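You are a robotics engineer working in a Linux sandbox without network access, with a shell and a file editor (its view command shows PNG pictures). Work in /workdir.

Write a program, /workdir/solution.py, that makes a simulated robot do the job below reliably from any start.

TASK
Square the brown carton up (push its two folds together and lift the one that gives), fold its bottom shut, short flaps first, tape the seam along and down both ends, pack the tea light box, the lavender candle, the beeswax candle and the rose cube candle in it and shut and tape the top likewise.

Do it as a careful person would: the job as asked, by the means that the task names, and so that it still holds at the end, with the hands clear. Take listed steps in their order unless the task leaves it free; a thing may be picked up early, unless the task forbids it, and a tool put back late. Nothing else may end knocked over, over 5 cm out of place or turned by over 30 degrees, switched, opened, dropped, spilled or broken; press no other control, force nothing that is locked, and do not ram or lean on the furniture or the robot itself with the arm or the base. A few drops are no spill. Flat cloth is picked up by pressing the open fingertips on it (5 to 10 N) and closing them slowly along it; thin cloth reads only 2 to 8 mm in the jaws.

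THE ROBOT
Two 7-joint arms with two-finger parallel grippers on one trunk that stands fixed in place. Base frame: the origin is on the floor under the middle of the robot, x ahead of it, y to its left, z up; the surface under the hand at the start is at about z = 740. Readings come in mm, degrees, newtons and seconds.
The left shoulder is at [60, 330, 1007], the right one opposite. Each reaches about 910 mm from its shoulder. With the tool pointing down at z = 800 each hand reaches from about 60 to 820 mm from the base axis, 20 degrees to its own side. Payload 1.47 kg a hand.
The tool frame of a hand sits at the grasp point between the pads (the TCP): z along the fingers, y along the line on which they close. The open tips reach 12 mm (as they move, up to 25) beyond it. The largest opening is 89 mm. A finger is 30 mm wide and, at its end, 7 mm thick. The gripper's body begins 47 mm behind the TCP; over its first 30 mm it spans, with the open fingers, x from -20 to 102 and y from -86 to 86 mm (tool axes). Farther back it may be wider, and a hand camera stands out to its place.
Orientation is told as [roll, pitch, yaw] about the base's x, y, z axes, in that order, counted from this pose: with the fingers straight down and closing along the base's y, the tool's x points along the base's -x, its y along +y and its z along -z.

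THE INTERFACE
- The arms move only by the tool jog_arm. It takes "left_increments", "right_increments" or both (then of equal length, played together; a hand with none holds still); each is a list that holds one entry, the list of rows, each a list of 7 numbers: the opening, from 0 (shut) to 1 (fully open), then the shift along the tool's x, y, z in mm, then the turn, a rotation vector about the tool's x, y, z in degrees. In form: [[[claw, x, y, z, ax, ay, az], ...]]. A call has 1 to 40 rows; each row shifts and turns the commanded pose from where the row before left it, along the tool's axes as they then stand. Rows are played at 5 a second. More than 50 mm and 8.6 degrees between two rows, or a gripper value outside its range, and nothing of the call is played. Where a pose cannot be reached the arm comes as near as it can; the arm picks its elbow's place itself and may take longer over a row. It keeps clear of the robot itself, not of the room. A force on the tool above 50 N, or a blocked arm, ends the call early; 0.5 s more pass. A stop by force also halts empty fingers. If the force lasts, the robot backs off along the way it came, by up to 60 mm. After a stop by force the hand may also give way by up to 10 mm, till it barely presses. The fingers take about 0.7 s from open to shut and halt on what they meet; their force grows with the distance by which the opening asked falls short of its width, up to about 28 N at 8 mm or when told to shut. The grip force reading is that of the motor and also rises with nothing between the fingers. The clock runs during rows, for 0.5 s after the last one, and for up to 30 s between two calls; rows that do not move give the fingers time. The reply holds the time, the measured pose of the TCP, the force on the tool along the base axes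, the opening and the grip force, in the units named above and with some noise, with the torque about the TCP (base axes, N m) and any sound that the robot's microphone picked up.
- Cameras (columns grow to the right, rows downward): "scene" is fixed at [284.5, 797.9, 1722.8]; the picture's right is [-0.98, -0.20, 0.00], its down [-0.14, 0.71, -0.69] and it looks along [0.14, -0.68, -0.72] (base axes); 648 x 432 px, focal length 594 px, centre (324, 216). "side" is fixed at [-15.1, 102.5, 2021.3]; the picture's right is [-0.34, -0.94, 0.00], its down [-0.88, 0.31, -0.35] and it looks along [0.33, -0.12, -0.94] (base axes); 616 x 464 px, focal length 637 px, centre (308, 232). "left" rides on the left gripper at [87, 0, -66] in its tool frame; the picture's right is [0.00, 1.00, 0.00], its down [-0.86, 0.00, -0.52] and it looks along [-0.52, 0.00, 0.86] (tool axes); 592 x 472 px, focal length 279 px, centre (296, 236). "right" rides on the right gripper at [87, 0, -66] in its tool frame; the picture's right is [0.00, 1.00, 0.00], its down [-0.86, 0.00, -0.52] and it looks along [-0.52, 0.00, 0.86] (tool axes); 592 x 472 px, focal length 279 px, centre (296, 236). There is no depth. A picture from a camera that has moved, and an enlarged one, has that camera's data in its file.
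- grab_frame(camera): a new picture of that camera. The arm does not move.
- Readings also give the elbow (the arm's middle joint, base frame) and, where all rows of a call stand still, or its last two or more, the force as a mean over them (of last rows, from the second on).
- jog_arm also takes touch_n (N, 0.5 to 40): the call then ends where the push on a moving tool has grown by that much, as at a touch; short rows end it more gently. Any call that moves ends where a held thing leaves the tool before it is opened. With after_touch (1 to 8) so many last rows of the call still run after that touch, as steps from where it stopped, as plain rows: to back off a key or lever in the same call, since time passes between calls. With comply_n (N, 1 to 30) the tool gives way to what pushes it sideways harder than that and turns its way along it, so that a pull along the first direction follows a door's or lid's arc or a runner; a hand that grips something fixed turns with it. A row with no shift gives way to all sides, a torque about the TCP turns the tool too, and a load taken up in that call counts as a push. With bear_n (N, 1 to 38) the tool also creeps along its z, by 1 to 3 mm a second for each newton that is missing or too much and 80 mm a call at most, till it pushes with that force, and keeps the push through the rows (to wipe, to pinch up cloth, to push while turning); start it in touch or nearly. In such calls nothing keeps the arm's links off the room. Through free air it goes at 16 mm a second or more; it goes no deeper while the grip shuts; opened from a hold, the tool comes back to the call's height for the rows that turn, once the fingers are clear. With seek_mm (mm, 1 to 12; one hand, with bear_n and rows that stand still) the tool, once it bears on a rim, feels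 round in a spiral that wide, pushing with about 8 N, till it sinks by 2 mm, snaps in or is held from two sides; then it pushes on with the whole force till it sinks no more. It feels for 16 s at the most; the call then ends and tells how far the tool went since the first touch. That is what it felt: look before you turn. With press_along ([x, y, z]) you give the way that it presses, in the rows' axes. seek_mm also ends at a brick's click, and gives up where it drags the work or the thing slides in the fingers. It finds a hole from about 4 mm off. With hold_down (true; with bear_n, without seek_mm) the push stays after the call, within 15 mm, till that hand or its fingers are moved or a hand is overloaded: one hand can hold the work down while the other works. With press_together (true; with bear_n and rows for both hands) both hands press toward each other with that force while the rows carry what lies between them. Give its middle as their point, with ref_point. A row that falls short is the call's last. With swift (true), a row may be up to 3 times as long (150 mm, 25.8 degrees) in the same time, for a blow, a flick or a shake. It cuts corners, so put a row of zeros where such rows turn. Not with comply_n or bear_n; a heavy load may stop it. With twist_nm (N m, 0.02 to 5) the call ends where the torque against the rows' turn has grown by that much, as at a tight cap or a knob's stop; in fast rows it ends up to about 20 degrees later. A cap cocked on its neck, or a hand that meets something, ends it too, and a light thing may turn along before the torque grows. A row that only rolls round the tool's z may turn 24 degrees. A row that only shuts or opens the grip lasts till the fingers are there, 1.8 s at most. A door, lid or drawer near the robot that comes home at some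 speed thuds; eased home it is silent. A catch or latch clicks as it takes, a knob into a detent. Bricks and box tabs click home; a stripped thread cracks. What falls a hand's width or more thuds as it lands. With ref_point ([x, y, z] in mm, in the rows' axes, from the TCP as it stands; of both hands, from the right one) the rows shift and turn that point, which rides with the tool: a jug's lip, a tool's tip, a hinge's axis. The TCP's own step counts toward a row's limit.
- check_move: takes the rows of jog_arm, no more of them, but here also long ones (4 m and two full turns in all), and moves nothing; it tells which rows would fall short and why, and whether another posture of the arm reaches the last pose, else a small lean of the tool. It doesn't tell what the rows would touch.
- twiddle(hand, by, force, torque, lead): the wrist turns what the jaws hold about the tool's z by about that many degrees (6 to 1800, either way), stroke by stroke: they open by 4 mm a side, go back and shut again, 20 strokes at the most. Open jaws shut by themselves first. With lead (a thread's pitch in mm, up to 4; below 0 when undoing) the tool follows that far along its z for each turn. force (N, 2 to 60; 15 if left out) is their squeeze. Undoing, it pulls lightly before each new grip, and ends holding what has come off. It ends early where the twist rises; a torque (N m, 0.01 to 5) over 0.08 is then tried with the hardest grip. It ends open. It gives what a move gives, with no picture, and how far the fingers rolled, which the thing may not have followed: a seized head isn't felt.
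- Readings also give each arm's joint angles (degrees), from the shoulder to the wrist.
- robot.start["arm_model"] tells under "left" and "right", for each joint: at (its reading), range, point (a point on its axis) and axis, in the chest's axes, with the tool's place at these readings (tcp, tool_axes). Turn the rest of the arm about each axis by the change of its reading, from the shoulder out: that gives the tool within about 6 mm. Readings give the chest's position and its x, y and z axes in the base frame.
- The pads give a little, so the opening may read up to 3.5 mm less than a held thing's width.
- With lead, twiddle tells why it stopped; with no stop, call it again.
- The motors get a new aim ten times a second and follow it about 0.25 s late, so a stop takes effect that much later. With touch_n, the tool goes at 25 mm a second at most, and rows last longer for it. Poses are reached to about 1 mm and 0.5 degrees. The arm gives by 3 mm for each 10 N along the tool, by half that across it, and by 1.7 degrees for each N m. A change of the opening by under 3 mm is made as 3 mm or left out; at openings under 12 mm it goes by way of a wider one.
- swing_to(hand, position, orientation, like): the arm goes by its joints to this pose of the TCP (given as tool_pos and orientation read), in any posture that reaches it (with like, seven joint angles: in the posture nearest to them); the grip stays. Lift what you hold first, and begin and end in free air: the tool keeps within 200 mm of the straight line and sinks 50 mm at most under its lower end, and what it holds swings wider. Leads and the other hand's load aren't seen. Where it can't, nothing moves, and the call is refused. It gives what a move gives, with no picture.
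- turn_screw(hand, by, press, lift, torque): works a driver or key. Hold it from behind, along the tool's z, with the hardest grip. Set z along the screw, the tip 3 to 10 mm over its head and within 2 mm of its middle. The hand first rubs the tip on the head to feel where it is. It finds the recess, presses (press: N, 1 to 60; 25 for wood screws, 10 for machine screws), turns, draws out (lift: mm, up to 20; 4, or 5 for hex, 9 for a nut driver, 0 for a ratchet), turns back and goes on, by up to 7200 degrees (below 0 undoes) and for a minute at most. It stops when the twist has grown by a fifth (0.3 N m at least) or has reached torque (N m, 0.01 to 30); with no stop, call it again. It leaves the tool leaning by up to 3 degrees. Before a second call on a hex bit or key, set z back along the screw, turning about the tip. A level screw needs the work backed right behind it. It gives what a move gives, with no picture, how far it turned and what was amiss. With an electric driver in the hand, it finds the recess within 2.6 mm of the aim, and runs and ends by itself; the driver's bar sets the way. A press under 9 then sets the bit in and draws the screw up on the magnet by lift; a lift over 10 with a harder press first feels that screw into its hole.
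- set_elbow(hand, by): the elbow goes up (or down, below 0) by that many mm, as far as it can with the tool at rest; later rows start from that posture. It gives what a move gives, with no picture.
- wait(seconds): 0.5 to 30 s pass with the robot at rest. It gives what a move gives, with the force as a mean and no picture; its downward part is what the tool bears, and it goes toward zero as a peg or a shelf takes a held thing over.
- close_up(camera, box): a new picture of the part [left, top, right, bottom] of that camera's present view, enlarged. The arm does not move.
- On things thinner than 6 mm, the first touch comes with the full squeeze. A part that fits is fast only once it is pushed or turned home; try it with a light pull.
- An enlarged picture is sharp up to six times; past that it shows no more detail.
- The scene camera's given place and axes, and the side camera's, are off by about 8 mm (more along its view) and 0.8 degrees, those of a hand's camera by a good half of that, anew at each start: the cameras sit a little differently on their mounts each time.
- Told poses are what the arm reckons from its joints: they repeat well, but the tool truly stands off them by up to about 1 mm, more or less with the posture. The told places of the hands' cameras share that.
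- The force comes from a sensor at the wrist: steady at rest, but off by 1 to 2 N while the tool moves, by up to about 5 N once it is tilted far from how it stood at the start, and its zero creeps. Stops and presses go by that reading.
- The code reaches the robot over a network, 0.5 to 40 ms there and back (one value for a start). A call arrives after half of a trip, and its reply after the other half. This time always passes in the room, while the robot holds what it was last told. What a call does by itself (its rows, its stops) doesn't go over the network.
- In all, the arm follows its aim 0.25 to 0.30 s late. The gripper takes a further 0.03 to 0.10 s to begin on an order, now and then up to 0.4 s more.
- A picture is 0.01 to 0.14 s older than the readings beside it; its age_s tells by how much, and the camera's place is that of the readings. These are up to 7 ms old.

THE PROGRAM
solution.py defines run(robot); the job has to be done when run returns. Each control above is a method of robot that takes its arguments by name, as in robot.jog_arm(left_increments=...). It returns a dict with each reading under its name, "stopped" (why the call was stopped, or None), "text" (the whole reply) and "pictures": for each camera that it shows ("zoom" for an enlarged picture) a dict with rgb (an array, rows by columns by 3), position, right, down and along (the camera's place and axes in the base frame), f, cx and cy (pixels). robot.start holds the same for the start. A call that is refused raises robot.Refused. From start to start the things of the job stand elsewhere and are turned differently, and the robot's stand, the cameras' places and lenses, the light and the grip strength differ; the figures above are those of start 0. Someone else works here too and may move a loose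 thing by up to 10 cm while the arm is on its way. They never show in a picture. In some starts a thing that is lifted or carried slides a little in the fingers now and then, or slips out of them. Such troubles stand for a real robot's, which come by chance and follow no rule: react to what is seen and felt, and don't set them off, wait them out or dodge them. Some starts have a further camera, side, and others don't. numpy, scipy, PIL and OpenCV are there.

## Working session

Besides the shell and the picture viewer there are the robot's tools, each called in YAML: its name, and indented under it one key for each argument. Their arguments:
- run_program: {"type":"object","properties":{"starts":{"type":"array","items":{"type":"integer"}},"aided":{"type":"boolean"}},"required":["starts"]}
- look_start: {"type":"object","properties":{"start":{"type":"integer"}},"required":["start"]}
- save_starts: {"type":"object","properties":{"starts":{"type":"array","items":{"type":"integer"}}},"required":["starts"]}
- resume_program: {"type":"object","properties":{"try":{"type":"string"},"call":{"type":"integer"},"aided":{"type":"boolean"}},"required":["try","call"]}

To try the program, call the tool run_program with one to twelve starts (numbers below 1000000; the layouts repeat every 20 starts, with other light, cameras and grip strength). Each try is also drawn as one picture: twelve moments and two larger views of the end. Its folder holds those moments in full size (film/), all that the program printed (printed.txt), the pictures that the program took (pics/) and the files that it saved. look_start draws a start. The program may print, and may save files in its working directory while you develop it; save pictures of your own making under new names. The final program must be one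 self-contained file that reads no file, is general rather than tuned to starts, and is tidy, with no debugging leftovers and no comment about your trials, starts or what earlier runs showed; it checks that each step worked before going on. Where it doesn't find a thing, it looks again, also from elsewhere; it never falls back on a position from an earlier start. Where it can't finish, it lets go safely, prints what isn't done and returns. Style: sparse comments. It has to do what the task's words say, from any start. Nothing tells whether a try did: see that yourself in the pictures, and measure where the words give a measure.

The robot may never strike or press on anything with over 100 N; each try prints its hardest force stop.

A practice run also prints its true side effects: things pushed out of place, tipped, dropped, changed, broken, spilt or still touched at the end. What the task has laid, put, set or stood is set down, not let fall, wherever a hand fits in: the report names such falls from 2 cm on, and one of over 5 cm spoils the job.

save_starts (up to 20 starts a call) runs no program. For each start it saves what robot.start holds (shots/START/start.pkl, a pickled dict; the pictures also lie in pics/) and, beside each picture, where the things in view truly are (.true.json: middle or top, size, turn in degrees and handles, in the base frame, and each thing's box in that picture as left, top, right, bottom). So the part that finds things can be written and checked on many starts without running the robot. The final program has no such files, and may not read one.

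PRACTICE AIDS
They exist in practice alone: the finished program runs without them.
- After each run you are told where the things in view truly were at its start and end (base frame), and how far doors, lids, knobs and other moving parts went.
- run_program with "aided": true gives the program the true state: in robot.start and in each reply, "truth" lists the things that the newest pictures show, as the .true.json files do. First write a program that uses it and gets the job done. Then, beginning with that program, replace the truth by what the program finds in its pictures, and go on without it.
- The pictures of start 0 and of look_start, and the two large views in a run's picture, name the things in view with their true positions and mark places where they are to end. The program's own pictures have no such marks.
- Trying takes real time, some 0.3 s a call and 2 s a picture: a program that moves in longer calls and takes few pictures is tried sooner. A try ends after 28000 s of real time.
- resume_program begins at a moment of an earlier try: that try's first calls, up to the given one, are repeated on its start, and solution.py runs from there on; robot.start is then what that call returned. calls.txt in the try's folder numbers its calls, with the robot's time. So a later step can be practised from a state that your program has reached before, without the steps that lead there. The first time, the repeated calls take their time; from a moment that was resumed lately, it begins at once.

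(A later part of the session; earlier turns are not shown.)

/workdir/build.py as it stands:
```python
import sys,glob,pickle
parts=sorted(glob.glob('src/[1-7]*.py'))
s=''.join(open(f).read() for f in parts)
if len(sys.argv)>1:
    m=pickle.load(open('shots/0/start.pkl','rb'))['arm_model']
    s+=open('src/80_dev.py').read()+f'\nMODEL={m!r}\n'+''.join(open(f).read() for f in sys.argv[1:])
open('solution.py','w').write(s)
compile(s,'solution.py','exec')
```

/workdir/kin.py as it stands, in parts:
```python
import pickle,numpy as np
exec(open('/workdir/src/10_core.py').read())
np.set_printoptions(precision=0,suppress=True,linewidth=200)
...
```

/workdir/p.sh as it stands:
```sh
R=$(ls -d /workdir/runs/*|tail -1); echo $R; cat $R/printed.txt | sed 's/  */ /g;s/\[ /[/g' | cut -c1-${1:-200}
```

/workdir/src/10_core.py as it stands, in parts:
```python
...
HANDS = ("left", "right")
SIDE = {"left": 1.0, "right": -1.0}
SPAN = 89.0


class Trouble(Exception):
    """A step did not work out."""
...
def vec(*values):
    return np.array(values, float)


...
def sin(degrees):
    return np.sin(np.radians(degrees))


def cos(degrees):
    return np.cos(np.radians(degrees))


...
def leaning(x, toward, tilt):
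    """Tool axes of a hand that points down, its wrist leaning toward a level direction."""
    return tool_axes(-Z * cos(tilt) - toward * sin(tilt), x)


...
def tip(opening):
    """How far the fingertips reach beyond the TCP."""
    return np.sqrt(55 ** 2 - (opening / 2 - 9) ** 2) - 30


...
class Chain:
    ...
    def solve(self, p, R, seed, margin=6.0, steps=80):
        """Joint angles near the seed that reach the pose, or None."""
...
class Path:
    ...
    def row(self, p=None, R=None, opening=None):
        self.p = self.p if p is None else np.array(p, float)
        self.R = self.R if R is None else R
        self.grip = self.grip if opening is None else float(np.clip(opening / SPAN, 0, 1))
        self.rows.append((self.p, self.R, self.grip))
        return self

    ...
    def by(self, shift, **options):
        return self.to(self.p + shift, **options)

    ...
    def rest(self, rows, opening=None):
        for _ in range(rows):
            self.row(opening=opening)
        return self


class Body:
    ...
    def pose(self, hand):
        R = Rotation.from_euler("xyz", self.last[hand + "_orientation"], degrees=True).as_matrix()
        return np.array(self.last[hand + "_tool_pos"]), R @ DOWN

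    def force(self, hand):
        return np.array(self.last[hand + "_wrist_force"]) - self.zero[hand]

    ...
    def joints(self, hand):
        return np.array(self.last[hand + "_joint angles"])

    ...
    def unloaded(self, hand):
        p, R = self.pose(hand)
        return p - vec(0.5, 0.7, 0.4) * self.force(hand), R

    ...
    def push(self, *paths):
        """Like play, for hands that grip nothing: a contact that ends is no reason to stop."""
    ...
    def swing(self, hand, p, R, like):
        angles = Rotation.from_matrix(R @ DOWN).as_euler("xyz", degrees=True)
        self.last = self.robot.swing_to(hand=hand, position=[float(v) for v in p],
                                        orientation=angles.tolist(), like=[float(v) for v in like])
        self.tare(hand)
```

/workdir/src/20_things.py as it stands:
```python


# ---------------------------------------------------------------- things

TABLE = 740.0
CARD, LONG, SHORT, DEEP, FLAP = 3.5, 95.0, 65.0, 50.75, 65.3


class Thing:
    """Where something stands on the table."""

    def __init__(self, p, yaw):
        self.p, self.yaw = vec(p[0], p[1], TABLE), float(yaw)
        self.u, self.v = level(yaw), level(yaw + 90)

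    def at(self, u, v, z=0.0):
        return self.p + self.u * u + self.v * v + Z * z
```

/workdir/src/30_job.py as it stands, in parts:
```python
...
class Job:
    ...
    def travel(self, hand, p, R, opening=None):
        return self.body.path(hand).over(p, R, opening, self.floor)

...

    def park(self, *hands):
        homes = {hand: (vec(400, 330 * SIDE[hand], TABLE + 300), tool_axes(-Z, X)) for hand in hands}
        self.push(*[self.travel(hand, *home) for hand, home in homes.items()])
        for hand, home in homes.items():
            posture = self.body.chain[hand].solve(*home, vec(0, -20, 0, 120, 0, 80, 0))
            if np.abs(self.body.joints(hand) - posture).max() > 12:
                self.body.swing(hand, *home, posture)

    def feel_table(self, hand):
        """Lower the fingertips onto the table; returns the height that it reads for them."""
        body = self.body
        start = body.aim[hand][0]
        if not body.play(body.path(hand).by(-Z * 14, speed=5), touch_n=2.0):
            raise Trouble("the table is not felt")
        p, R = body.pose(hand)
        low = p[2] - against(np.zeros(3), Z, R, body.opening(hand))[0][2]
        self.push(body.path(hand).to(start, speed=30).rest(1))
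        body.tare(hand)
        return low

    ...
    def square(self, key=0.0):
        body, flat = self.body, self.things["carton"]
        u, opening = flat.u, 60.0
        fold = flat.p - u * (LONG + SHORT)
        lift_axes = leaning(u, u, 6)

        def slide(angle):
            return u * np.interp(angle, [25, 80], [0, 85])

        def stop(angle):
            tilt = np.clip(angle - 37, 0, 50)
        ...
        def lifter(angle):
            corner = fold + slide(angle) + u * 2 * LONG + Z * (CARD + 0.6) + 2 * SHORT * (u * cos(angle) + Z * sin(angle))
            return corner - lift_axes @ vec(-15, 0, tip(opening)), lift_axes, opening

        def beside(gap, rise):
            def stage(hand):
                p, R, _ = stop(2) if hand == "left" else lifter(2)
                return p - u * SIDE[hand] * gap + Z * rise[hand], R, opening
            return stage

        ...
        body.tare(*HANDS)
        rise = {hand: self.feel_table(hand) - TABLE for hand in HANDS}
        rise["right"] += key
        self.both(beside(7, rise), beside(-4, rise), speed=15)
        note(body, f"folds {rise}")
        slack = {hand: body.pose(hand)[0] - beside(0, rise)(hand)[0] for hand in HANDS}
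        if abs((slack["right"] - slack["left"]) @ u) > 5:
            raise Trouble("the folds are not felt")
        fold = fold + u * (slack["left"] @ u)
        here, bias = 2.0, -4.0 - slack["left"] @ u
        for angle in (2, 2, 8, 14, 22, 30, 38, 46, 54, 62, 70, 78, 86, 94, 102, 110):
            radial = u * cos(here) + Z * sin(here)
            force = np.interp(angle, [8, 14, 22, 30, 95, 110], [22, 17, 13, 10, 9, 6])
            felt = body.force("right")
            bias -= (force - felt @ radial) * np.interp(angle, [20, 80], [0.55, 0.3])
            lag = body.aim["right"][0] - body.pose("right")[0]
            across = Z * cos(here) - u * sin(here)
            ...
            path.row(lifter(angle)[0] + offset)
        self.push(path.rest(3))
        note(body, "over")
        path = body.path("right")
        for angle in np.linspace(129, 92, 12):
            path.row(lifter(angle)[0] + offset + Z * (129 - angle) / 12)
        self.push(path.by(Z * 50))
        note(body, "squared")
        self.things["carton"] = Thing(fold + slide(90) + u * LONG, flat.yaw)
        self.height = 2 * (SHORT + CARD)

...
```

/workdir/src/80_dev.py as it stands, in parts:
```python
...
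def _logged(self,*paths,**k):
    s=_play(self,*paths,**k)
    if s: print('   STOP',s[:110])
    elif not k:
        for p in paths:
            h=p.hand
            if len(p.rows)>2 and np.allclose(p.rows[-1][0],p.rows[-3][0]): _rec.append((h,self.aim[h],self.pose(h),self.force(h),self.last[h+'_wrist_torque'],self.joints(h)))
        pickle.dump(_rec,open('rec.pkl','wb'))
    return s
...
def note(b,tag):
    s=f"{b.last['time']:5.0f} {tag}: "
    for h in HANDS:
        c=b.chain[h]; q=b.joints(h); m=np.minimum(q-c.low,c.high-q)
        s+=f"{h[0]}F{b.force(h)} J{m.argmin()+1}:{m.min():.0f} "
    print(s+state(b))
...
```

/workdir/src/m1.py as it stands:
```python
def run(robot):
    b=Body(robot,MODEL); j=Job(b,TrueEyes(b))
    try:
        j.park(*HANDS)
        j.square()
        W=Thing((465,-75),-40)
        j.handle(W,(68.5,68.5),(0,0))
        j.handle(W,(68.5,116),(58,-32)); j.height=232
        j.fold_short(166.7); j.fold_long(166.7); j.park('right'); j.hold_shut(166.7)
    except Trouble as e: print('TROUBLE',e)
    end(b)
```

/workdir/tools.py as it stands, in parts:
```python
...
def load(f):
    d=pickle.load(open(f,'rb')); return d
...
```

```bash
cd /workdir && cat runs/019_start4/calls.txt; python3 - <<'EOF'
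import pickle
for s in range(20):
    d=pickle.load(open(f'shots/{s}/start.pkl','rb'))
    print(s,[[int(v) for v in d[h+k]] for h in ('left','right') for k in ('_tool_pos','_orientation','_joint angles')])
EOF
```

```text
1 2.4 s jog_arm
2 3.4 s wait
3 4.4 s wait
4 5.4 s wait
0 [[422, 187, 1081], [0, 0, 0], [38, -17, -14, 115, -4, 81, -154], [429, -170, 1003], [0, 0, 0], [82, -24, -51, 124, -19, 71, -139]]
1 [[451, 102, 1054], [0, 0, 0], [29, -5, 0, 108, 0, 77, -149], [400, -287, 1055], [0, 0, 0], [64, -39, -41, 126, -24, 85, -148]]
2 [[431, 168, 1071], [0, 0, 0], [39, -14, -13, 114, -3, 79, -153], [406, -220, 1042], [0, 0, 0], [78, -36, -46, 125, -25, 82, -138]]
3 [[445, 127, 1059], [0, 0, 0], [41, -8, -12, 111, -1, 77, -150], [432, -164, 1005], [0, 0, 0], [82, -22, -51, 123, -18, 71, -140]]
4 [[565, 344, 1018], [0, 0, 0], [108, -47, -81, 98, -46, 90, -148], [445, -126, 987], [0, 0, 0], [41, -7, -13, 121, -1, 65, -150]]
5 [[451, 105, 1051], [0, 0, 0], [28, -5, 1, 109, 0, 76, -150], [385, -256, 1056], [0, 0, 0], [73, -43, -42, 127, -27, 88, -139]]
6 [[495, 80, 1002], [0, 0, 0], [6, 5, 24, 105, -2, 70, -148], [406, -221, 1068], [0, 0, 0], [77, -35, -44, 121, -24, 86, -139]]
7 [[419, 196, 1065], [0, 0, 0], [38, -19, -14, 119, -5, 79, -155], [418, -197, 1037], [0, 0, 0], [81, -31, -48, 123, -23, 79, -138]]
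8 [[384, 74, 1080], [0, 0, 0], [39, -12, -1, 111, 0, 80, -141], [529, -299, 1008], [0, 0, 0], [-81, 30, 99, 110, -30, 77, -152]]
9 [[439, 143, 1013], [0, 0, 0], [40, -10, -12, 120, -2, 70, -151], [585, -289, 981], [0, 0, 0], [-60, 37, 83, 99, -37, 78, -150]]
10 [[575, 261, 1003], [0, 0, 0], [121, -32, -96, 98, -32, 79, -149], [427, -176, 1030], [0, 0, 0], [82, -26, -49, 121, -20, 76, -139]]
11 [[439, 144, 1025], [0, 0, 0], [40, -11, -13, 118, -2, 71, -151], [407, -219, 1071], [0, 0, 0], [78, -35, -44, 120, -23, 86, -139]]
12 [[426, 179, 1056], [0, 0, 0], [39, -16, -14, 118, -4, 77, -153], [439, -145, 1041], [0, 0, 0], [83, -18, -50, 116, -14, 76, -141]]
13 [[456, 351, 1069], [0, 0, 0], [64, -30, -52, 115, -23, 84, -161], [461, -36, 988], [0, 0, 0], [23, 4, 12, 108, -1, 67, -143]]
14 [[445, 126, 1054], [0, 0, 0], [41, -8, -12, 111, -1, 77, -150], [401, -230, 1032], [0, 0, 0], [76, -38, -46, 128, -26, 81, -138]]
15 [[377, 102, 1069], [0, 0, 0], [51, -17, -13, 117, -4, 79, -140], [363, -286, 1079], [0, 0, 0], [71, -49, -38, 126, -28, 95, -139]]
16 [[432, 167, 1036], [0, 0, 0], [51, -15, -24, 120, -6, 74, -150], [425, -183, 1003], [0, 0, 0], [66, -20, -39, 126, -13, 70, -146]]
17 [[513, 403, 1017], [0, 0, 0], [-93, -19, 75, 112, 19, 73, 155], [389, -44, 1051], [0, 0, 0], [36, -8, 3, 112, 0, 76, -139]]
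18 [[458, 58, 1004], [0, 0, 0], [29, 1, 5, 109, 0, 69, -145], [438, -467, 1066], [0, 0, 0], [-63, -19, 36, 115, 11, 80, 149]]
19 [[476, 237, 977], [0, 0, 0], [81, -20, -62, 123, -19, 67, -151], [521, -236, 996], [0, 0, 0], [-74, 25, 97, 111, -26, 73, -148]]
```

```bash
cd /workdir && python3 - <<'EOF'
s=open('src/30_job.py').read()
a=s.index('    def park(self'); b=s.index('    def feel_table')
s=s[:a]+'''    def park(self, *hands):
        self.push(*[self.travel(hand, *HOME[hand]) for hand in hands])
        self.body.unwind(*hands)

'''+s[b:]
open('src/30_job.py','w').write(s)
s=open('src/10_core.py').read()
s=s.rstrip('\n')+'''

    def unwind(self, *hands):
        """Bring these arms into their home posture."""
        for hand in hands:
            posture = self.chain[hand].solve(*HOME[hand], vec(0, -20, 0, 120, 0, 80, 0))
            if np.abs(self.joints(hand) - posture).max() > 12:
                self.swing(hand, *HOME[hand], posture)
'''
s=s.replace('SPAN = 89.0\n','SPAN = 89.0\nTABLE = 740.0\nHOME = {hand: (np.array([400, 330 * SIDE[hand], TABLE + 300]), np.diag([1.0, -1.0, -1.0])) for hand in HANDS}\n')
open('src/10_core.py','w').write(s)
s=open('src/20_things.py').read().replace('TABLE = 740.0\n',''); open('src/20_things.py','w').write(s)
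EOF
sed -i 's/j.park(\*HANDS)/b.unwind(*HANDS)/' src/m1.py; python3 build.py src/m1.py
```

```text
(no output)
```

run_program:
  starts: [4]
  aided: true

```text
start 4: the program crashed; ended at 57 s after 32 calls; force stops 0; side effects: order carton right is still touched; picture: runs/020_start4/film.png
truly, at the start (base frame, mm): brown carton middle [482.0, -59.0, 742.0], turned -95.0 degrees; tea light box middle [532.0, 170.0, 758.0], turned 4.0 degrees; brown carton inside top [437.0, -55.0, 808.0], turned -95.0 degrees; lavender candle middle [429.0, 107.0, 760.0], turned -58.0 degrees; beeswax candle middle [690.0, 51.0, 757.0], turned 45.0 degrees; rose cube candle middle [627.0, 178.0, 758.0], turned -107.0 degrees; brown carton back wall middle [471.0, -188.0, 750.0], turned to 178.0 degrees (shut 90.0, open 0.0); brown carton back bottom flap middle [387.0, -181.0, 750.0], turned to 0.0 degrees (shut 90.0, open 0.0); brown carton front bottom flap middle [398.0, -52.0, 742.0], turned to 0.0 degrees (shut 90.0, open 0.0); brown carton left wall middle [484.0, -29.0, 748.0], turned to 2.0 degrees (shut 90.0, open 0.0); brown carton left bottom flap middle [404.0, -22.0, 748.0], turned to 0.0 degrees (shut 90.0, open 0.0); brown carton back top flap middle [555.0, -195.0, 750.0], turned to 0.0 degrees (shut 90.0, open 0.0); brown carton front top flap middle [565.0, -66.0, 742.0], turned to 0.0 degrees (shut 90.0, open 0.0); brown carton left top flap middle [564.0, -35.0, 748.0], turned to 0.0 degrees (shut 90.0, open 0.0); red tape gun middle [557.0, -381.0, 769.0], turned -5.0 degrees
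truly, at the end (base frame, mm): brown carton middle [475.0, -159.0, 742.0], turned -95.0 degrees; tea light box middle [532.0, 170.0, 758.0], turned 4.0 degrees; brown carton inside top [430.0, -155.0, 808.0], turned -95.0 degrees; lavender candle middle [429.0, 107.0, 760.0], turned -58.0 degrees; beeswax candle middle [690.0, 51.0, 757.0], turned 45.0 degrees; rose cube candle middle [627.0, 178.0, 758.0], turned -107.0 degrees; brown carton right wall middle [467.0, -252.0, 809.0], turned to 92.8 degrees (shut 90.0, open 0.0); brown carton back wall middle [475.0, -152.0, 875.0], turned to 87.2 degrees (shut 90.0, open 0.0); brown carton right bottom flap middle [387.0, -245.0, 809.0], turned to -0.0 degrees (shut 90.0, open 0.0); brown carton right top flap middle [547.0, -258.0, 809.0], turned to -0.0 degrees (shut 90.0, open 0.0); brown carton back bottom flap middle [391.0, -145.0, 875.0], turned to 0.0 degrees (shut 90.0, open 0.0); brown carton back top flap middle [559.0, -159.0, 875.0], turned to 0.0 degrees (shut 90.0, open 0.0); brown carton left wall middle [483.0, -59.0, 809.0], turned to 92.8 degrees (shut 90.0, open 0.0); brown carton left top flap middle [562.0, -65.0, 809.0], turned to 0.0 degrees (shut 90.0, open 0.0); brown carton left bottom flap middle [403.0, -52.0, 809.0], turned to 0.0 degrees (shut 90.0, open 0.0); brown carton front bottom flap middle [391.0, -152.0, 742.0], turned to 0.0 degrees (shut 90.0, open 0.0)
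truly, parts that move: brown carton back wall turns from 90 (shut) to 0 (open) degrees: 178 at the start, 79.6 to 178 on the way, 87.2 at the end; brown carton back bottom flap turns from 90 (shut) to 0 (open) degrees: 0 at the start, 0 to 0 on the way, 0 at the end; brown carton front bottom flap turns from 90 (shut) to 0 (open) degrees: 0 at the start, 0 to 0 on the way, 0 at the end; brown carton left wall turns from 90 (shut) to 0 (open) degrees: 2 at the start, 2 to 100.4 on the way, 92.8 at the end; brown carton left bottom flap turns from 90 (shut) to 0 (open) degrees: 0 at the start, 0 to 0 on the way, 0 at the end; brown carton back top flap turns from 90 (shut) to 0 (open) degrees: 0 at the start, 0 to 0 on the way, 0 at the end; brown carton front top flap turns from 90 (shut) to 0 (open) degrees: 0 at the start, 0 to 0 on the way, 0 at the end; brown carton left top flap turns from 90 (shut) to 0 (open) degrees: 0 at the start, 0 to 0 on the way, 0 at the end
95 t0 Bw=178 Lw=2 
   34 sq 2 Fr=22.5 b=-12.8: lF[-0.1 21.2  6.1] J4:64 rF[ -2.  -22.4   0.7] J4:37 C[483, -58, 742] y-95 t0 Bw=178 Lw=2 
   36 sq 8 Fr=22.0 b=-12.6: lF[ 0.1 21.2  6.2] J4:64 rF[ -2.2 -22.    1. ] J4:37 C[483, -58, 742] y-95 t0 Bw=173 Lw=7 
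   37 sq 14 Fr=16.7 b=-9.8: lF[ 1.1 16.8  4.7] J4:64 rF[ -1.5 -16.8   1.4] J4:38 C[483, -58, 742] y-95 t0 Bw=167 Lw=13 
   39 sq 22 Fr=13.2 b=-7.8: lF[ 0.8 13.7  3.6] J4:64 rF[ -1.9 -13.1   2.4] J4:38 C[483, -58, 742] y-95 t0 Bw=158 Lw=22 
   41 sq 30 Fr=9.2 b=-6.2: lF[ 1.2 10.5  2.4] J4:64 rF[-1.5 -8.9  2.9] J4:39 C[482, -65, 742] y-95 t0 Bw=150 Lw=30 
   43 sq 38 Fr=9.5 b=-6.5: lF[ 1.6 11.2  0.7] J4:65 rF[-1.4 -8.9  4. ] J4:40 C[481, -77, 742] y-95 t0 Bw=142 Lw=38 
   45 sq 46 Fr=11.4 b=-6.6: lF[ 1.  12.1 -1.9] J4:62 rF[-0.9 -9.5  6.7] J4:40 C[480, -91, 744] y-95 t1 Bw=132 Lw=48 
   47 sq 54 Fr=17.5 b=-5.8: lF[ 1.5 16.3 -1.8] J4:61 rF[ -1.4 -11.   13.6] J4:41 C[480, -112, 746] y-94 t2 Bw=119 Lw=61 
   49 sq 62 Fr=13.9 b=-2.8: lF[ 0.1 13.9 -1.9] J4:60 rF[-1.6 -6.8 12.1] J4:42 C[479, -131, 748] y-95 t4 Bw=108 Lw=72 
   51 sq 70 Fr=9.5 b=-1.3: lF[-0.8 10.3 -2.2] J4:59 rF[-0.2 -4.1  8.6] J4:42 C[477, -147, 751] y-95 t5 Bw=97 Lw=83 
   53 sq 78 Fr=5.9 b=-1.2: lF[-1.3  7.  -3. ] J4:58 rF[-0.3 -2.3  5.5] J4:43 C[475, -157, 752] y-95 t6 Bw=88 Lw=92 
   55 sq 86 Fr=5.0 b=-2.2: lF[-2.3  3.6 -3.8] J4:57 rF[-0.6 -1.4  4.9] J4:44 C[474, -160, 754] y-95 t7 Bw=80 Lw=100 
Traceback (most recent call last):
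  File "solution.py", line 628, in run
    j.square()
    ~~~~~~~~^^
  File "solution.py", line 422, in square
    self.push(left, right.rest(2))
    ~~~~~~~~~^^^^^^^^^^^^^^^^^^^^^
  File "solution.py", line 325, in push
    stopped = self.body.push(*paths)
  File "solution.py", line 264, in push
    stopped = self.play(*paths)
  File "solution.py", line 590, in _logged
    s=_play(self,*paths,**k)
  File "solution.py", line 246, in play
    self.last = self.robot.jog_arm(**increments, **options)
                ~~~~~~~~~~~~~~~~~~^^^^^^^^^^^^^^^^^^^^^^^^^
Refused: row 1 steps farther than a row can; nothing moved
```

```bash
cd /workdir && sh p.sh 170
```

```text
/workdir/runs/020_start4
 STOP stopped in row 7 (left hand): the force on the tool changed by as much as was asked; the commanded pose now li
 STOP stopped in row 8 (right hand): the force on the tool changed by as much as was asked; the commanded pose now l
 30 folds {'left': np.float64(0.6762463758402646), 'right': np.float64(0.6131386255035522)}: lF[0.3 6.1 1.8] J4:63 rF[-0.5 -7.1 0.3] J4:37 C[482, -59, 742] y-95 t0 Bw=178
 32 sq 2 Fr=20.1 b=-11.8: lF[0.5 18.7 5.6] J4:64 rF[-2.6 -19.9 3. ] J4:37 C[483, -58, 742] y-95 t0 Bw=178 Lw=2 
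 34 sq 2 Fr=22.5 b=-12.8: lF[-0.1 21.2 6.1] J4:64 rF[-2. -22.4 0.7] J4:37 C[483, -58, 742] y-95 t0 Bw=178 Lw=2 
 36 sq 8 Fr=22.0 b=-12.6: lF[0.1 21.2 6.2] J4:64 rF[-2.2 -22. 1. ] J4:37 C[483, -58, 742] y-95 t0 Bw=173 Lw=7 
 37 sq 14 Fr=16.7 b=-9.8: lF[1.1 16.8 4.7] J4:64 rF[-1.5 -16.8 1.4] J4:38 C[483, -58, 742] y-95 t0 Bw=167 Lw=13 
 39 sq 22 Fr=13.2 b=-7.8: lF[0.8 13.7 3.6] J4:64 rF[-1.9 -13.1 2.4] J4:38 C[483, -58, 742] y-95 t0 Bw=158 Lw=22 
 41 sq 30 Fr=9.2 b=-6.2: lF[1.2 10.5 2.4] J4:64 rF[-1.5 -8.9 2.9] J4:39 C[482, -65, 742] y-95 t0 Bw=150 Lw=30 
 43 sq 38 Fr=9.5 b=-6.5: lF[1.6 11.2 0.7] J4:65 rF[-1.4 -8.9 4. ] J4:40 C[481, -77, 742] y-95 t0 Bw=142 Lw=38 
 45 sq 46 Fr=11.4 b=-6.6: lF[1. 12.1 -1.9] J4:62 rF[-0.9 -9.5 6.7] J4:40 C[480, -91, 744] y-95 t1 Bw=132 Lw=48 
 47 sq 54 Fr=17.5 b=-5.8: lF[1.5 16.3 -1.8] J4:61 rF[-1.4 -11. 13.6] J4:41 C[480, -112, 746] y-94 t2 Bw=119 Lw=61 
 49 sq 62 Fr=13.9 b=-2.8: lF[0.1 13.9 -1.9] J4:60 rF[-1.6 -6.8 12.1] J4:42 C[479, -131, 748] y-95 t4 Bw=108 Lw=72 
 51 sq 70 Fr=9.5 b=-1.3: lF[-0.8 10.3 -2.2] J4:59 rF[-0.2 -4.1 8.6] J4:42 C[477, -147, 751] y-95 t5 Bw=97 Lw=83 
 53 sq 78 Fr=5.9 b=-1.2: lF[-1.3 7. -3. ] J4:58 rF[-0.3 -2.3 5.5] J4:43 C[475, -157, 752] y-95 t6 Bw=88 Lw=92 
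 55 sq 86 Fr=5.0 b=-2.2: lF[-2.3 3.6 -3.8] J4:57 rF[-0.6 -1.4 4.9] J4:44 C[474, -160, 754] y-95 t7 Bw=80 Lw=100 
Traceback (most recent call last):
 File "solution.py", line 628, in run
 j.square()
 ~~~~~~~~^^
 File "solution.py", line 422, in square
 self.push(left, right.rest(2))
 ~~~~~~~~~^^^^^^^^^^^^^^^^^^^^^
 File "solution.py", line 325, in push
 stopped = self.body.push(*paths)
 File "solution.py", line 264, in push
 stopped = self.play(*paths)
 File "solution.py", line 590, in _logged
 s=_play(self,*paths,**k)
 File "solution.py", line 246, in play
 self.last = self.robot.jog_arm(**increments, **options)
 ~~~~~~~~~~~~~~~~~~^^^^^^^^^^^^^^^^^^^^^^^^^
Refused: row 1 steps farther than a row can; nothing moved
```

```bash
cd /workdir && python3 - <<'EOF'
s=open('src/30_job.py').read()
a=s.index('        fold = fold + u * (slack'); b=s.index('        self.things["carton"] = Thing(fold')
s=s[:a]+'''        marks = {"left": stop, "right": lifter}
        fold = fold + u * (slack["left"] @ u)

        def swing(start, end, force, hands=HANDS):
            """Lead the lifted fold round its hinge, keeping a thrust along the rising wall."""
            along = u * cos(start) + Z * sin(start)
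            extra = (force - body.force("right") @ along) * np.interp(start, [20, 80], [0.55, 0.3])
            extra = {"left": u * extra * cos(start), "right": -along * extra}
            paths = [body.path(hand) for hand in hands]
            for path in paths:
                ahead = path.p - marks[path.hand](start)[0]
                for f in np.linspace(0.2, 1, 5):
                    p, R, _ = marks[path.hand](start + f * (end - start))
                    path.row(p + ahead + f * extra[path.hand], R)
            self.push(*[path.rest(2) for path in paths])
            note(body, f"sq {end:.0f} Fr={body.force('right') @ (u * cos(end) + Z * sin(end)):.1f} z={body.pose('right')[0][2]:.1f}")

        for step in ((2, 2, 22), (2, 8, 22), (8, 14, 18), (14, 22, 13), (22, 30, 10)):
            swing(*step)
        for angle in range(30, 78, 8):
            swing(angle, angle + 8, 8)
        swing(78, 80, 10)
        self.push(body.path("left").by(-u * 12, speed=10).by(-u * 110 + Z * 110))
        swing(80, 92, 9, ["right"])
        summit = body.pose("right")[0][2]
        for step in ((92, 104, 7), (104, 116, 5)):
            swing(*step, ["right"])
        reached = 92 + np.degrees(np.arccos(1 - max(summit - body.pose("right")[0][2], 0) / (2 * SHORT)))
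        last = 116 + np.clip(127 - reached, 0, 25)
        swing(116, last, 4, ["right"])
        path = body.path("right")
        ahead = path.p - lifter(last)[0]
        for back in range(3, 40, 3):
            path.row(lifter(last - back)[0] + ahead + Z * back / 10)
        self.push(path.by(Z * 50))
        note(body, "squared")
'''+s[b:]
open('src/30_job.py','w').write(s)
s=open('src/80_dev.py').read()
s=s.replace("if s: print('   STOP',s[:110])","if s and 'as was asked' not in s: print('   STOP',s[:110])\n    elif s: pass")
open('src/80_dev.py','w').write(s)
EOF
sed -i "s/    except Trouble as e: print('TROUBLE',e)/    except Exception as e:\n        import traceback; print('TROUBLE',repr(e),[(f.name,f.lineno) for f in traceback.extract_tb(e.__traceback__)])/" src/m1.py
python3 build.py src/m1.py
```

```text
(no output)
```

run_program:
  starts: [4]
  aided: true

```text
start 4: the program ran to its end; ended at 79 s after 44 calls; force stops 0; side effects: order carton back is still touched; order carton left is still touched; picture: runs/021_start4/film.png
truly, at the start (base frame, mm): brown carton middle [482.0, -59.0, 742.0], turned -95.0 degrees; tea light box middle [532.0, 170.0, 758.0], turned 4.0 degrees; brown carton inside top [437.0, -55.0, 808.0], turned -95.0 degrees; lavender candle middle [429.0, 107.0, 760.0], turned -58.0 degrees; beeswax candle middle [690.0, 51.0, 757.0], turned 45.0 degrees; rose cube candle middle [627.0, 178.0, 758.0], turned -107.0 degrees; brown carton back wall middle [471.0, -188.0, 750.0], turned to 178.0 degrees (shut 90.0, open 0.0); brown carton back bottom flap middle [387.0, -181.0, 750.0], turned to 0.0 degrees (shut 90.0, open 0.0); brown carton front bottom flap middle [398.0, -52.0, 742.0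], turned to 0.0 degrees (shut 90.0, open 0.0); brown carton left wall middle [484.0, -29.0, 748.0], turned to 2.0 degrees (shut 90.0, open 0.0); brown carton left bottom flap middle [404.0, -22.0, 748.0], turned to 0.0 degrees (shut 90.0, open 0.0); brown carton back top flap middle [555.0, -195.0, 750.0], turned to 0.0 degrees (shut 90.0, open 0.0); brown carton front top flap middle [565.0, -66.0, 742.0], turned to 0.0 degrees (shut 90.0, open 0.0); brown carton left top flap middle [564.0, -35.0, 748.0], turned to 0.0 degrees (shut 90.0, open 0.0); red tape gun middle [557.0, -381.0, 769.0], turned -5.0 degrees
truly, at the end (base frame, mm): brown carton middle [480.0, -40.0, 742.0], turned -94.0 degrees; tea light box middle [532.0, 170.0, 758.0], turned 4.0 degrees; brown carton inside top [436.0, -37.0, 808.0], turned -94.0 degrees; lavender candle middle [429.0, 107.0, 760.0], turned -58.0 degrees; beeswax candle middle [690.0, 51.0, 757.0], turned 45.0 degrees; rose cube candle middle [627.0, 178.0, 758.0], turned -107.0 degrees; brown carton left wall middle [483.0, -4.0, 771.0], turned to 22.9 degrees (shut 90.0, open 0.0); brown carton right wall middle [468.0, -195.0, 767.0], turned to 22.9 degrees (shut 90.0, open 0.0); brown carton left top flap middle [563.0, -11.0, 771.0], turned to 0.0 degrees (shut 90.0, open 0.0); brown carton left bottom flap middle [403.0, 2.0, 771.0], turned to 0.0 degrees (shut 90.0, open 0.0); brown carton back wall middle [471.0, -159.0, 796.0], turned to 157.1 degrees (shut 90.0, open 0.0); brown carton front top flap middle [564.0, -47.0, 742.0], turned to 0.0 degrees (shut 90.0, open 0.0); brown carton right top flap middle [548.0, -201.0, 767.0], turned to -0.0 degrees (shut 90.0, open 0.0); brown carton front bottom flap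 middle [397.0, -34.0, 742.0], turned to 0.0 degrees (shut 90.0, open 0.0); brown carton right bottom flap middle [388.0, -189.0, 767.0], turned to -0.0 degrees (shut 90.0, open 0.0); brown carton back top flap middle [554.0, -166.0, 796.0], turned to 0.0 degrees (shut 90.0, open 0.0)
truly, parts that move: brown carton back wall turns from 90 (shut) to 0 (open) degrees: 178 at the start, 84.4 to 178 on the way, 157.1 at the end; brown carton back bottom flap turns from 90 (shut) to 0 (open) degrees: 0 at the start, 0 to 0 on the way, 0 at the end; brown carton front bottom flap turns from 90 (shut) to 0 (open) degrees: 0 at the start, 0 to 0 on the way, 0 at the end; brown carton left wall turns from 90 (shut) to 0 (open) degrees: 2 at the start, 2 to 95.6 on the way, 22.9 at the end; brown carton left bottom flap turns from 90 (shut) to 0 (open) degrees: 0 at the start, 0 to 0 on the way, 0 at the end; brown carton back top flap turns from 90 (shut) to 0 (open) degrees: 0 at the start, 0 to 0 on the way, 0 at the end; brown carton front top flap turns from 90 (shut) to 0 (open) degrees: 0 at the start, 0 to 0 on the way, 0 at the end; brown carton left top flap turns from 90 (shut) to 0 (open) degrees: 0 at the start, 0 to 0 on the way, 0 at the end
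z=875.7: lF[-2.6  1.3 -2.6] J4:51 rF[ 0.2  0.3 -0.1] J4:46 C[478, -97, 742] y-95 t0 Bw=132 Lw=48 
   65 sq 122 Fr=0.1 z=867.4: lF[-2.3  1.3 -2.4] J4:51 rF[0.3 0.1 0. ] J4:46 C[478, -97, 742] y-95 t0 Bw=132 Lw=48 
   69 squared: lF[-2.7  1.1 -2.1] J4:51 rF[ 0.3  0.2 -0.1] J4:48 C[478, -97, 742] y-95 t0 Bw=132 Lw=48 
   75 squeeze -1.5 0.2: lF[0.3 0.1 0.1] J4:55 rF[ 0.3 -0.3  0.4] J4:40 C[481, -41, 742] y-95 t0 Bw=155 Lw=25 
   76 squeeze -4.0 0.2: lF[0.6 0.2 0.3] J4:55 rF[ 0.1 -0.1  0.1] J4:40 C[480, -40, 742] y-94 t0 Bw=156 Lw=24 
   77 squeeze -6.5 0.1: lF[ 0.1 -0.1 -0.1] J4:55 rF[ 0.3 -0.3  0.1] J4:40 C[480, -41, 742] y-95 t0 Bw=157 Lw=23 
   78 squeeze -9.0 0.5: lF[0.4 0.4 0.5] J4:55 rF[ 0.7 -0.6  0.1] J4:40 C[480, -40, 742] y-94 t0 Bw=157 Lw=23 
TROUBLE Trouble('the carton is not felt between the hands') [('run', 632), ('handle', 468)]
  79.1 END: l [484.8 -28.6 810.7] F[0.3 0.1 0.5] o60.0 | r [ 465.1 -254.1  821.5] F[ 0.5 -0.3  0.1] o60.0 | C[480, -40, 742] y-94 t0 Bw=157 Lw=23
```

```bash
cd /workdir && sh p.sh 170 | tail -n +8
```

```text
 41 sq 38 Fr=7.8 z=846.4: lF[1.4 8.3 0.2] J4:65 rF[-0.9 -7.2 3.4] J4:40 C[481, -78, 742] y-95 t0 Bw=140 Lw=40 
 43 sq 46 Fr=8.7 z=860.4: lF[0.9 9.4 -1.7] J4:62 rF[-1.6 -7.3 4.9] J4:41 C[480, -91, 743] y-95 t1 Bw=130 Lw=50 
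 45 sq 54 Fr=13.8 z=876.5: lF[1. 13. -2.2] J4:61 rF[-2. -8.4 10.9] J4:42 C[479, -114, 746] y-95 t3 Bw=116 Lw=64 
 47 sq 62 Fr=8.3 z=885.6: lF[0. 10. -2.2] J4:60 rF[0. -8.1 5.1] J4:42 C[478, -132, 749] y-95 t4 Bw=105 Lw=75 
 49 sq 70 Fr=4.4 z=890.5: lF[-1.5 8.7 -2.6] J4:59 rF[-0.7 -6.6 2.3] J4:43 C[476, -146, 751] y-95 t5 Bw=96 Lw=84 
 51 sq 78 Fr=1.3 z=893.2: lF[-1.8 6.8 -2.7] J4:58 rF[-0.3 -5.1 0.2] J4:43 C[474, -159, 752] y-95 t6 Bw=86 Lw=94 
 53 sq 80 Fr=4.9 z=893.3: lF[-1.6 8.3 -3. ] J4:58 rF[-1.2 -5.5 4. ] J4:43 C[474, -161, 753] y-95 t7 Bw=84 Lw=96 
 STOP stopped in row 3 (right hand): the held thing left the tool; the commanded pose is now the measured one
 60 sq 92 Fr=0.1 z=891.7: lF[-2.5 1.3 -2.3] J4:51 rF[0.1 0. 0.1] J4:44 C[478, -97, 742] y-95 t0 Bw=132 Lw=48 
 62 sq 104 Fr=0.1 z=886.1: lF[-2.5 1.4 -2.4] J4:51 rF[0.2 0.3 0. ] J4:45 C[478, -97, 742] y-95 t0 Bw=132 Lw=48 
 63 sq 116 Fr=0.0 z=875.7: lF[-2.6 1.3 -2.6] J4:51 rF[0.2 0.3 -0.1] J4:46 C[478, -97, 742] y-95 t0 Bw=132 Lw=48 
 65 sq 122 Fr=0.1 z=867.4: lF[-2.3 1.3 -2.4] J4:51 rF[0.3 0.1 0. ] J4:46 C[478, -97, 742] y-95 t0 Bw=132 Lw=48 
 69 squared: lF[-2.7 1.1 -2.1] J4:51 rF[0.3 0.2 -0.1] J4:48 C[478, -97, 742] y-95 t0 Bw=132 Lw=48 
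 75 squeeze -1.5 0.2: lF[0.3 0.1 0.1] J4:55 rF[0.3 -0.3 0.4] J4:40 C[481, -41, 742] y-95 t0 Bw=155 Lw=25 
 76 squeeze -4.0 0.2: lF[0.6 0.2 0.3] J4:55 rF[0.1 -0.1 0.1] J4:40 C[480, -40, 742] y-94 t0 Bw=156 Lw=24 
 77 squeeze -6.5 0.1: lF[0.1 -0.1 -0.1] J4:55 rF[0.3 -0.3 0.1] J4:40 C[480, -41, 742] y-95 t0 Bw=157 Lw=23 
 78 squeeze -9.0 0.5: lF[0.4 0.4 0.5] J4:55 rF[0.7 -0.6 0.1] J4:40 C[480, -40, 742] y-94 t0 Bw=157 Lw=23 
TROUBLE Trouble('the carton is not felt between the hands') [('run', 632), ('handle', 468)]
 79.1 END: l [484.8 -28.6 810.7] F[0.3 0.1 0.5] o60.0 | r [465.1 -254.1 821.5] F[0.5 -0.3 0.1] o60.0 | C[480, -40, 742] y-94 t0 Bw=157 Lw=23 
 
```

```bash
cd /workdir && python3 - <<'EOF'
s=open('src/30_job.py').read()
a=s.index('        u, opening = flat.u, 60.0'); b=s.index('        def beside(')
s=s[:a]+'''        u, opening = flat.u, 0.0
        fold = flat.p - u * (LONG + SHORT)

        def slide(angle):
            return u * np.interp(angle, [25, 80], [0, 80])

        def edge(point, out, tilt):
            R = leaning(flat.v, out, tilt)
            return point + 7 * (out * cos(tilt) - Z * sin(tilt)) - R[:, 2] * tip(0), R, 0.0

        def stop(angle):
            tilt = np.clip(angle - 48, 0, 50)
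            return edge(fold + slide(angle) - u * CARD * sin(angle) + Z * (1.5 + 14 * sin(tilt)), -u, tilt)

        def lifter(angle):
            hinge = fold + slide(angle) + u * 2 * LONG + Z * (CARD + 0.6)
            return edge(hinge + 2 * SHORT * (u * cos(angle) + Z * sin(angle)), u, 6)

'''+s[b:]
a=s.index('        for angle in range(30, 78, 8)'); b=s.index('        reached = 92')
s=s[:a]+'''        for angle in range(30, 90, 10):
            swing(angle, angle + 10, 9)
        summit = body.pose("right")[0][2]
        swing(90, 101, 9)
        self.push(body.path("left").by(-u * 12, speed=15).by(-u * 110 + Z * 90))
        for step in ((101, 109, 6), (109, 116, 5)):
            swing(*step, ["right"])
'''+s[b:].replace('reached = 92','reached = 91')
open('src/30_job.py','w').write(s)
s=open('src/10_core.py').read()
s=s.replace('''                for path in paths:
                    self.aim[path.hand] = self.unloaded(path.hand)
''','''                for hand in HANDS:
                    if hand + "_increments" in increments or hand + " hand" in stopped:
                        self.aim[hand] = self.unloaded(hand)
''')
open('src/10_core.py','w').write(s)
EOF
python3 build.py src/m1.py
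```

```text
(no output)
```

run_program:
  starts: [4]
  aided: true

```text
start 4: the program ran to its end; ended at 98 s after 50 calls; force stops 0; side effects: order carton back top is still touched; picture: runs/022_start4/film.png
truly, at the start (base frame, mm): brown carton middle [482.0, -59.0, 742.0], turned -95.0 degrees; tea light box middle [532.0, 170.0, 758.0], turned 4.0 degrees; brown carton inside top [437.0, -55.0, 808.0], turned -95.0 degrees; lavender candle middle [429.0, 107.0, 760.0], turned -58.0 degrees; beeswax candle middle [690.0, 51.0, 757.0], turned 45.0 degrees; rose cube candle middle [627.0, 178.0, 758.0], turned -107.0 degrees; brown carton back wall middle [471.0, -188.0, 750.0], turned to 178.0 degrees (shut 90.0, open 0.0); brown carton back bottom flap middle [387.0, -181.0, 750.0], turned to 0.0 degrees (shut 90.0, open 0.0); brown carton front bottom flap middle [398.0, -52.0, 742.0], turned to 0.0 degrees (shut 90.0, open 0.0); brown carton left wall middle [484.0, -29.0, 748.0], turned to 2.0 degrees (shut 90.0, open 0.0); brown carton left bottom flap middle [404.0, -22.0, 748.0], turned to 0.0 degrees (shut 90.0, open 0.0); brown carton back top flap middle [555.0, -195.0, 750.0], turned to 0.0 degrees (shut 90.0, open 0.0); brown carton front top flap middle [565.0, -66.0, 742.0], turned to 0.0 degrees (shut 90.0, open 0.0); brown carton left top flap middle [564.0, -35.0, 748.0], turned to 0.0 degrees (shut 90.0, open 0.0); red tape gun middle [557.0, -381.0, 769.0], turned -5.0 degrees
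truly, at the end (base frame, mm): brown carton middle [463.0, -65.0, 742.0], turned -85.0 degrees; tea light box middle [532.0, 170.0, 758.0], turned 4.0 degrees; brown carton inside top [419.0, -69.0, 809.0], turned -85.0 degrees; lavender candle middle [429.0, 107.0, 760.0], turned -58.0 degrees; beeswax candle middle [690.0, 51.0, 757.0], turned 45.0 degrees; rose cube candle middle [627.0, 178.0, 758.0], turned -107.0 degrees; brown carton back top flap middle [558.0, -185.0, 770.0], turned to 1.1 degrees (shut 90.0, open 0.0); brown carton left bottom flap middle [381.0, -41.0, 758.0], turned to 0.0 degrees (shut 90.0, open 0.0); brown carton right top flap middle [557.0, -217.0, 754.0], turned to -0.2 degrees (shut 90.0, open 0.0); brown carton back wall middle [474.0, -192.0, 770.0], turned to 169.1 degrees (shut 90.0, open 0.0); brown carton front bottom flap middle [380.0, -72.0, 742.0], turned to 0.0 degrees (shut 90.0, open 0.0); brown carton left wall middle [461.0, -34.0, 758.0], turned to 10.9 degrees (shut 90.0, open 0.0); brown carton front top flap middle [547.0, -58.0, 742.0], turned to 0.2 degrees (shut 90.0, open 0.0); brown carton left top flap middle [540.0, -27.0, 758.0], turned to 0.0 degrees (shut 90.0, open 0.0); brown carton back bottom flap middle [391.0, -199.0, 770.0], turned to 0.0 degrees (shut 90.0, open 0.0); brown carton right bottom flap middle [397.0, -231.0, 754.0], turned to -0.0 degrees (shut 90.0, open 0.0)
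truly, parts that move: brown carton back wall turns from 90 (shut) to 0 (open) degrees: 178 at the start, 79.4 to 178 on the way, 169.1 at the end; brown carton back bottom flap turns from 90 (shut) to 0 (open) degrees: 0 at the start, 0 to 0 on the way, 0 at the end; brown carton front bottom flap turns from 90 (shut) to 0 (open) degrees: 0 at the start, 0 to 0 on the way, 0 at the end; brown carton left wall turns from 90 (shut) to 0 (open) degrees: 2 at the start, 2 to 100.6 on the way, 10.9 at the end; brown carton left bottom flap turns from 90 (shut) to 0 (open) degrees: 0 at the start, 0 to 0 on the way, 0 at the end; brown carton back top flap turns from 90 (shut) to 0 (open) degrees: 0 at the start, 0 to 1.1 on the way, 1.1 at the end; brown carton front top flap turns from 90 (shut) to 0 (open) degrees: 0 at the start, 0 to 0.2 on the way, 0.2 at the end; brown carton left top flap turns from 90 (shut) to 0 (open) degrees: 0 at the start, 0 to 0 on the way, 0 at the end
[1.1 0.4 3.3] J4:22 rF[ 0.   0.  -0.1] J4:83 C[474, -71, 742] y-90 t0 Bw=152 Lw=28 
   82 down: lF[1.1 0.5 3.4] J4:22 rF[ 0.2 -0.2  0.4] J4:83 C[474, -71, 742] y-90 t0 Bw=158 Lw=22 
   85 free: lF[1.  0.4 3. ] J4:18 rF[-0.2  0.2  0.4] J2:83 C[474, -71, 742] y-90 t0 Bw=158 Lw=22 
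   93 squeeze -1.5 0.1: lF[-0.2 -0.3 -0.2] J6:29 rF[-0.1 -0.4  0.1] J4:56 C[463, -65, 742] y-85 t0 Bt=1 Bw=169 Lw=11 
   94 squeeze -4.0 0.3: lF[-0.4 -0.2 -0.3] J6:29 rF[ 0.3 -0.3  0.5] J4:55 C[463, -65, 742] y-85 t0 Bt=1 Bw=169 Lw=11 
   96 squeeze -6.5 0.2: lF[-0.1 -0.1 -0.3] J6:29 rF[ 0.2 -0.4  0.1] J4:55 C[463, -65, 742] y-85 t0 Bt=1 Bw=169 Lw=11 
   97 squeeze -9.0 0.2: lF[ 0.  -0.1 -0.2] J6:29 rF[ 0.1 -0.5  0.1] J4:54 C[463, -65, 742] y-85 t0 Bt=1 Bw=169 Lw=11 
TROUBLE Trouble('the carton is not felt between the hands') [('run', 632), ('handle', 467)]
  97.7 END: l [375.5  -1.8 809.6] F[-0.2 -0.1 -0.1] o60.0 | r [ 544.2 -155.3  816.4] F[-0.1 -0.3  0.1] o60.0 | C[463, -65, 742] y-85 t0 Bt=1 Bw=169 Lw=11
```

```bash
cd /workdir && sh p.sh 170
```

```text
/workdir/runs/022_start4
 30 folds {'left': np.float64(0.4631532089595112), 'right': np.float64(0.1399249331855117)}: lF[0. 5. 1.7] J4:64 rF[-0.1 -5.5 0.3] J4:38 C[482, -59, 742] y-95 t0 Bw=178 L
 32 sq 2 Fr=18.0 z=772.4: lF[-0.8 17.4 5.5] J4:65 rF[-2.1 -17.8 3.2] J4:38 C[483, -58, 742] y-95 t0 Bw=178 Lw=2 
 34 sq 8 Fr=21.6 z=784.8: lF[-1. 20.6 6.6] J4:65 rF[-1.6 -21.6 0.9] J4:38 C[483, -58, 745] y-95 t2 Bw=178 Lw=2 
 36 sq 14 Fr=20.4 z=798.7: lF[-0.4 18.4 5.9] J4:65 rF[-2. -20.4 2. ] J4:38 C[483, -58, 750] y-95 t5 Bw=178 Lw=2 
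 38 sq 22 Fr=16.6 z=817.9: lF[1.4 12.8 3.5] J4:64 rF[-1.3 -16.9 2.4] J4:39 C[484, -55, 755] y-95 t8 Bw=178 Lw=2 
 40 sq 30 Fr=11.0 z=835.2: lF[0.5 15.5 4.7] J4:65 rF[-0.6 -11.4 2.3] J4:40 C[483, -57, 760] y-95 t11 Bw=178 Lw=2 
 42 sq 40 Fr=14.1 z=855.6: lF[1.3 21. 6.4] J4:66 rF[-0.8 -15.3 3.7] J4:40 C[484, -65, 766] y-95 t15 Bw=178 Lw=2 
 44 sq 50 Fr=17.0 z=874.6: lF[0.5 25. 6.4] J4:67 rF[-1.9 -19.2 6. ] J4:42 C[484, -73, 772] y-95 t19 Bw=178 Lw=2 
 46 sq 60 Fr=18.9 z=892.2: lF[2.7 28.8 1.8] J4:62 rF[-1.6 -22. 9.1] J4:43 C[484, -78, 777] y-95 t22 Bw=178 Lw=2 
 48 sq 70 Fr=1.9 z=900.4: lF[-0.4 4.4 0.1] J4:60 rF[-0.2 -2.6 1.1] J4:44 C[477, -119, 749] y-95 t4 Bw=118 Lw=62 
 50 sq 80 Fr=1.9 z=903.6: lF[-1.4 4.2 -0.7] J4:58 rF[0. -2.9 1.4] J4:44 C[475, -134, 747] y-95 t3 Bw=106 Lw=74 
 52 sq 90 Fr=1.0 z=902.9: lF[-2.1 4.2 -2.4] J4:56 rF[0.1 -2.3 1. ] J4:45 C[474, -138, 745] y-94 t2 Bw=92 Lw=88 
 54 sq 101 Fr=0.5 z=898.5: lF[-2.9 3.6 -3.4] J4:55 rF[-0.1 -1.9 0.9] J4:46 C[475, -141, 743] y-95 t1 Bw=79 Lw=101 
 58 sq 109 Fr=0.2 z=891.8: lF[-2.9 1.6 -2.5] J4:49 rF[0.1 -0.3 0.3] J4:47 C[481, -70, 742] y-95 t0 Bw=132 Lw=48 
 60 sq 116 Fr=0.2 z=884.8: lF[-2.8 1.9 -2.4] J4:49 rF[0.1 -0.2 0.3] J4:47 C[481, -70, 742] y-95 t0 Bw=132 Lw=48 
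 62 sq 121 Fr=0.1 z=877.8: lF[-2.8 1.6 -2.5] J4:49 rF[0.2 -0.1 0.2] J4:47 C[481, -70, 742] y-95 t0 Bw=132 Lw=48 
 65 squared: lF[-2.8 1.7 -2.6] J4:49 rF[0.2 -0.3 -0.2] J4:49 C[481, -70, 742] y-95 t0 Bw=132 Lw=48 
 73 squeeze -1.5 14.3: lF[-0.9 15.6 8.2] J4:54 rF[-0.3 -13.1 0.6] J4:40 C[483, -76, 742] y-95 t0 Bw=131 Lw=49 
 STOP stopped in row 4 (left hand): the held thing left the tool; the commanded pose is now the measured one
 80 turned: lF[1.1 0.4 3.3] J4:22 rF[0. 0. -0.1] J4:83 C[474, -71, 742] y-90 t0 Bw=152 Lw=28 
 82 down: lF[1.1 0.5 3.4] J4:22 rF[0.2 -0.2 0.4] J4:83 C[474, -71, 742] y-90 t0 Bw=158 Lw=22 
 85 free: lF[1. 0.4 3. ] J4:18 rF[-0.2 0.2 0.4] J2:83 C[474, -71, 742] y-90 t0 Bw=158 Lw=22 
 93 squeeze -1.5 0.1: lF[-0.2 -0.3 -0.2] J6:29 rF[-0.1 -0.4 0.1] J4:56 C[463, -65, 742] y-85 t0 Bt=1 Bw=169 Lw=11 
 94 squeeze -4.0 0.3: lF[-0.4 -0.2 -0.3] J6:29 rF[0.3 -0.3 0.5] J4:55 C[463, -65, 742] y-85 t0 Bt=1 Bw=169 Lw=11 
 96 squeeze -6.5 0.2: lF[-0.1 -0.1 -0.3] J6:29 rF[0.2 -0.4 0.1] J4:55 C[463, -65, 742] y-85 t0 Bt=1 Bw=169 Lw=11 
 97 squeeze -9.0 0.2: lF[0. -0.1 -0.2] J6:29 rF[0.1 -0.5 0.1] J4:54 C[463, -65, 742] y-85 t0 Bt=1 Bw=169 Lw=11 
TROUBLE Trouble('the carton is not felt between the hands') [('run', 632), ('handle', 467)]
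 97.7 END: l [375.5 -1.8 809.6] F[-0.2 -0.1 -0.1] o60.0 | r [544.2 -155.3 816.4] F[-0.1 -0.3 0.1] o60.0 | C[463, -65, 742] y-85 t0 Bt=1 Bw=169 Lw=11 
 
```

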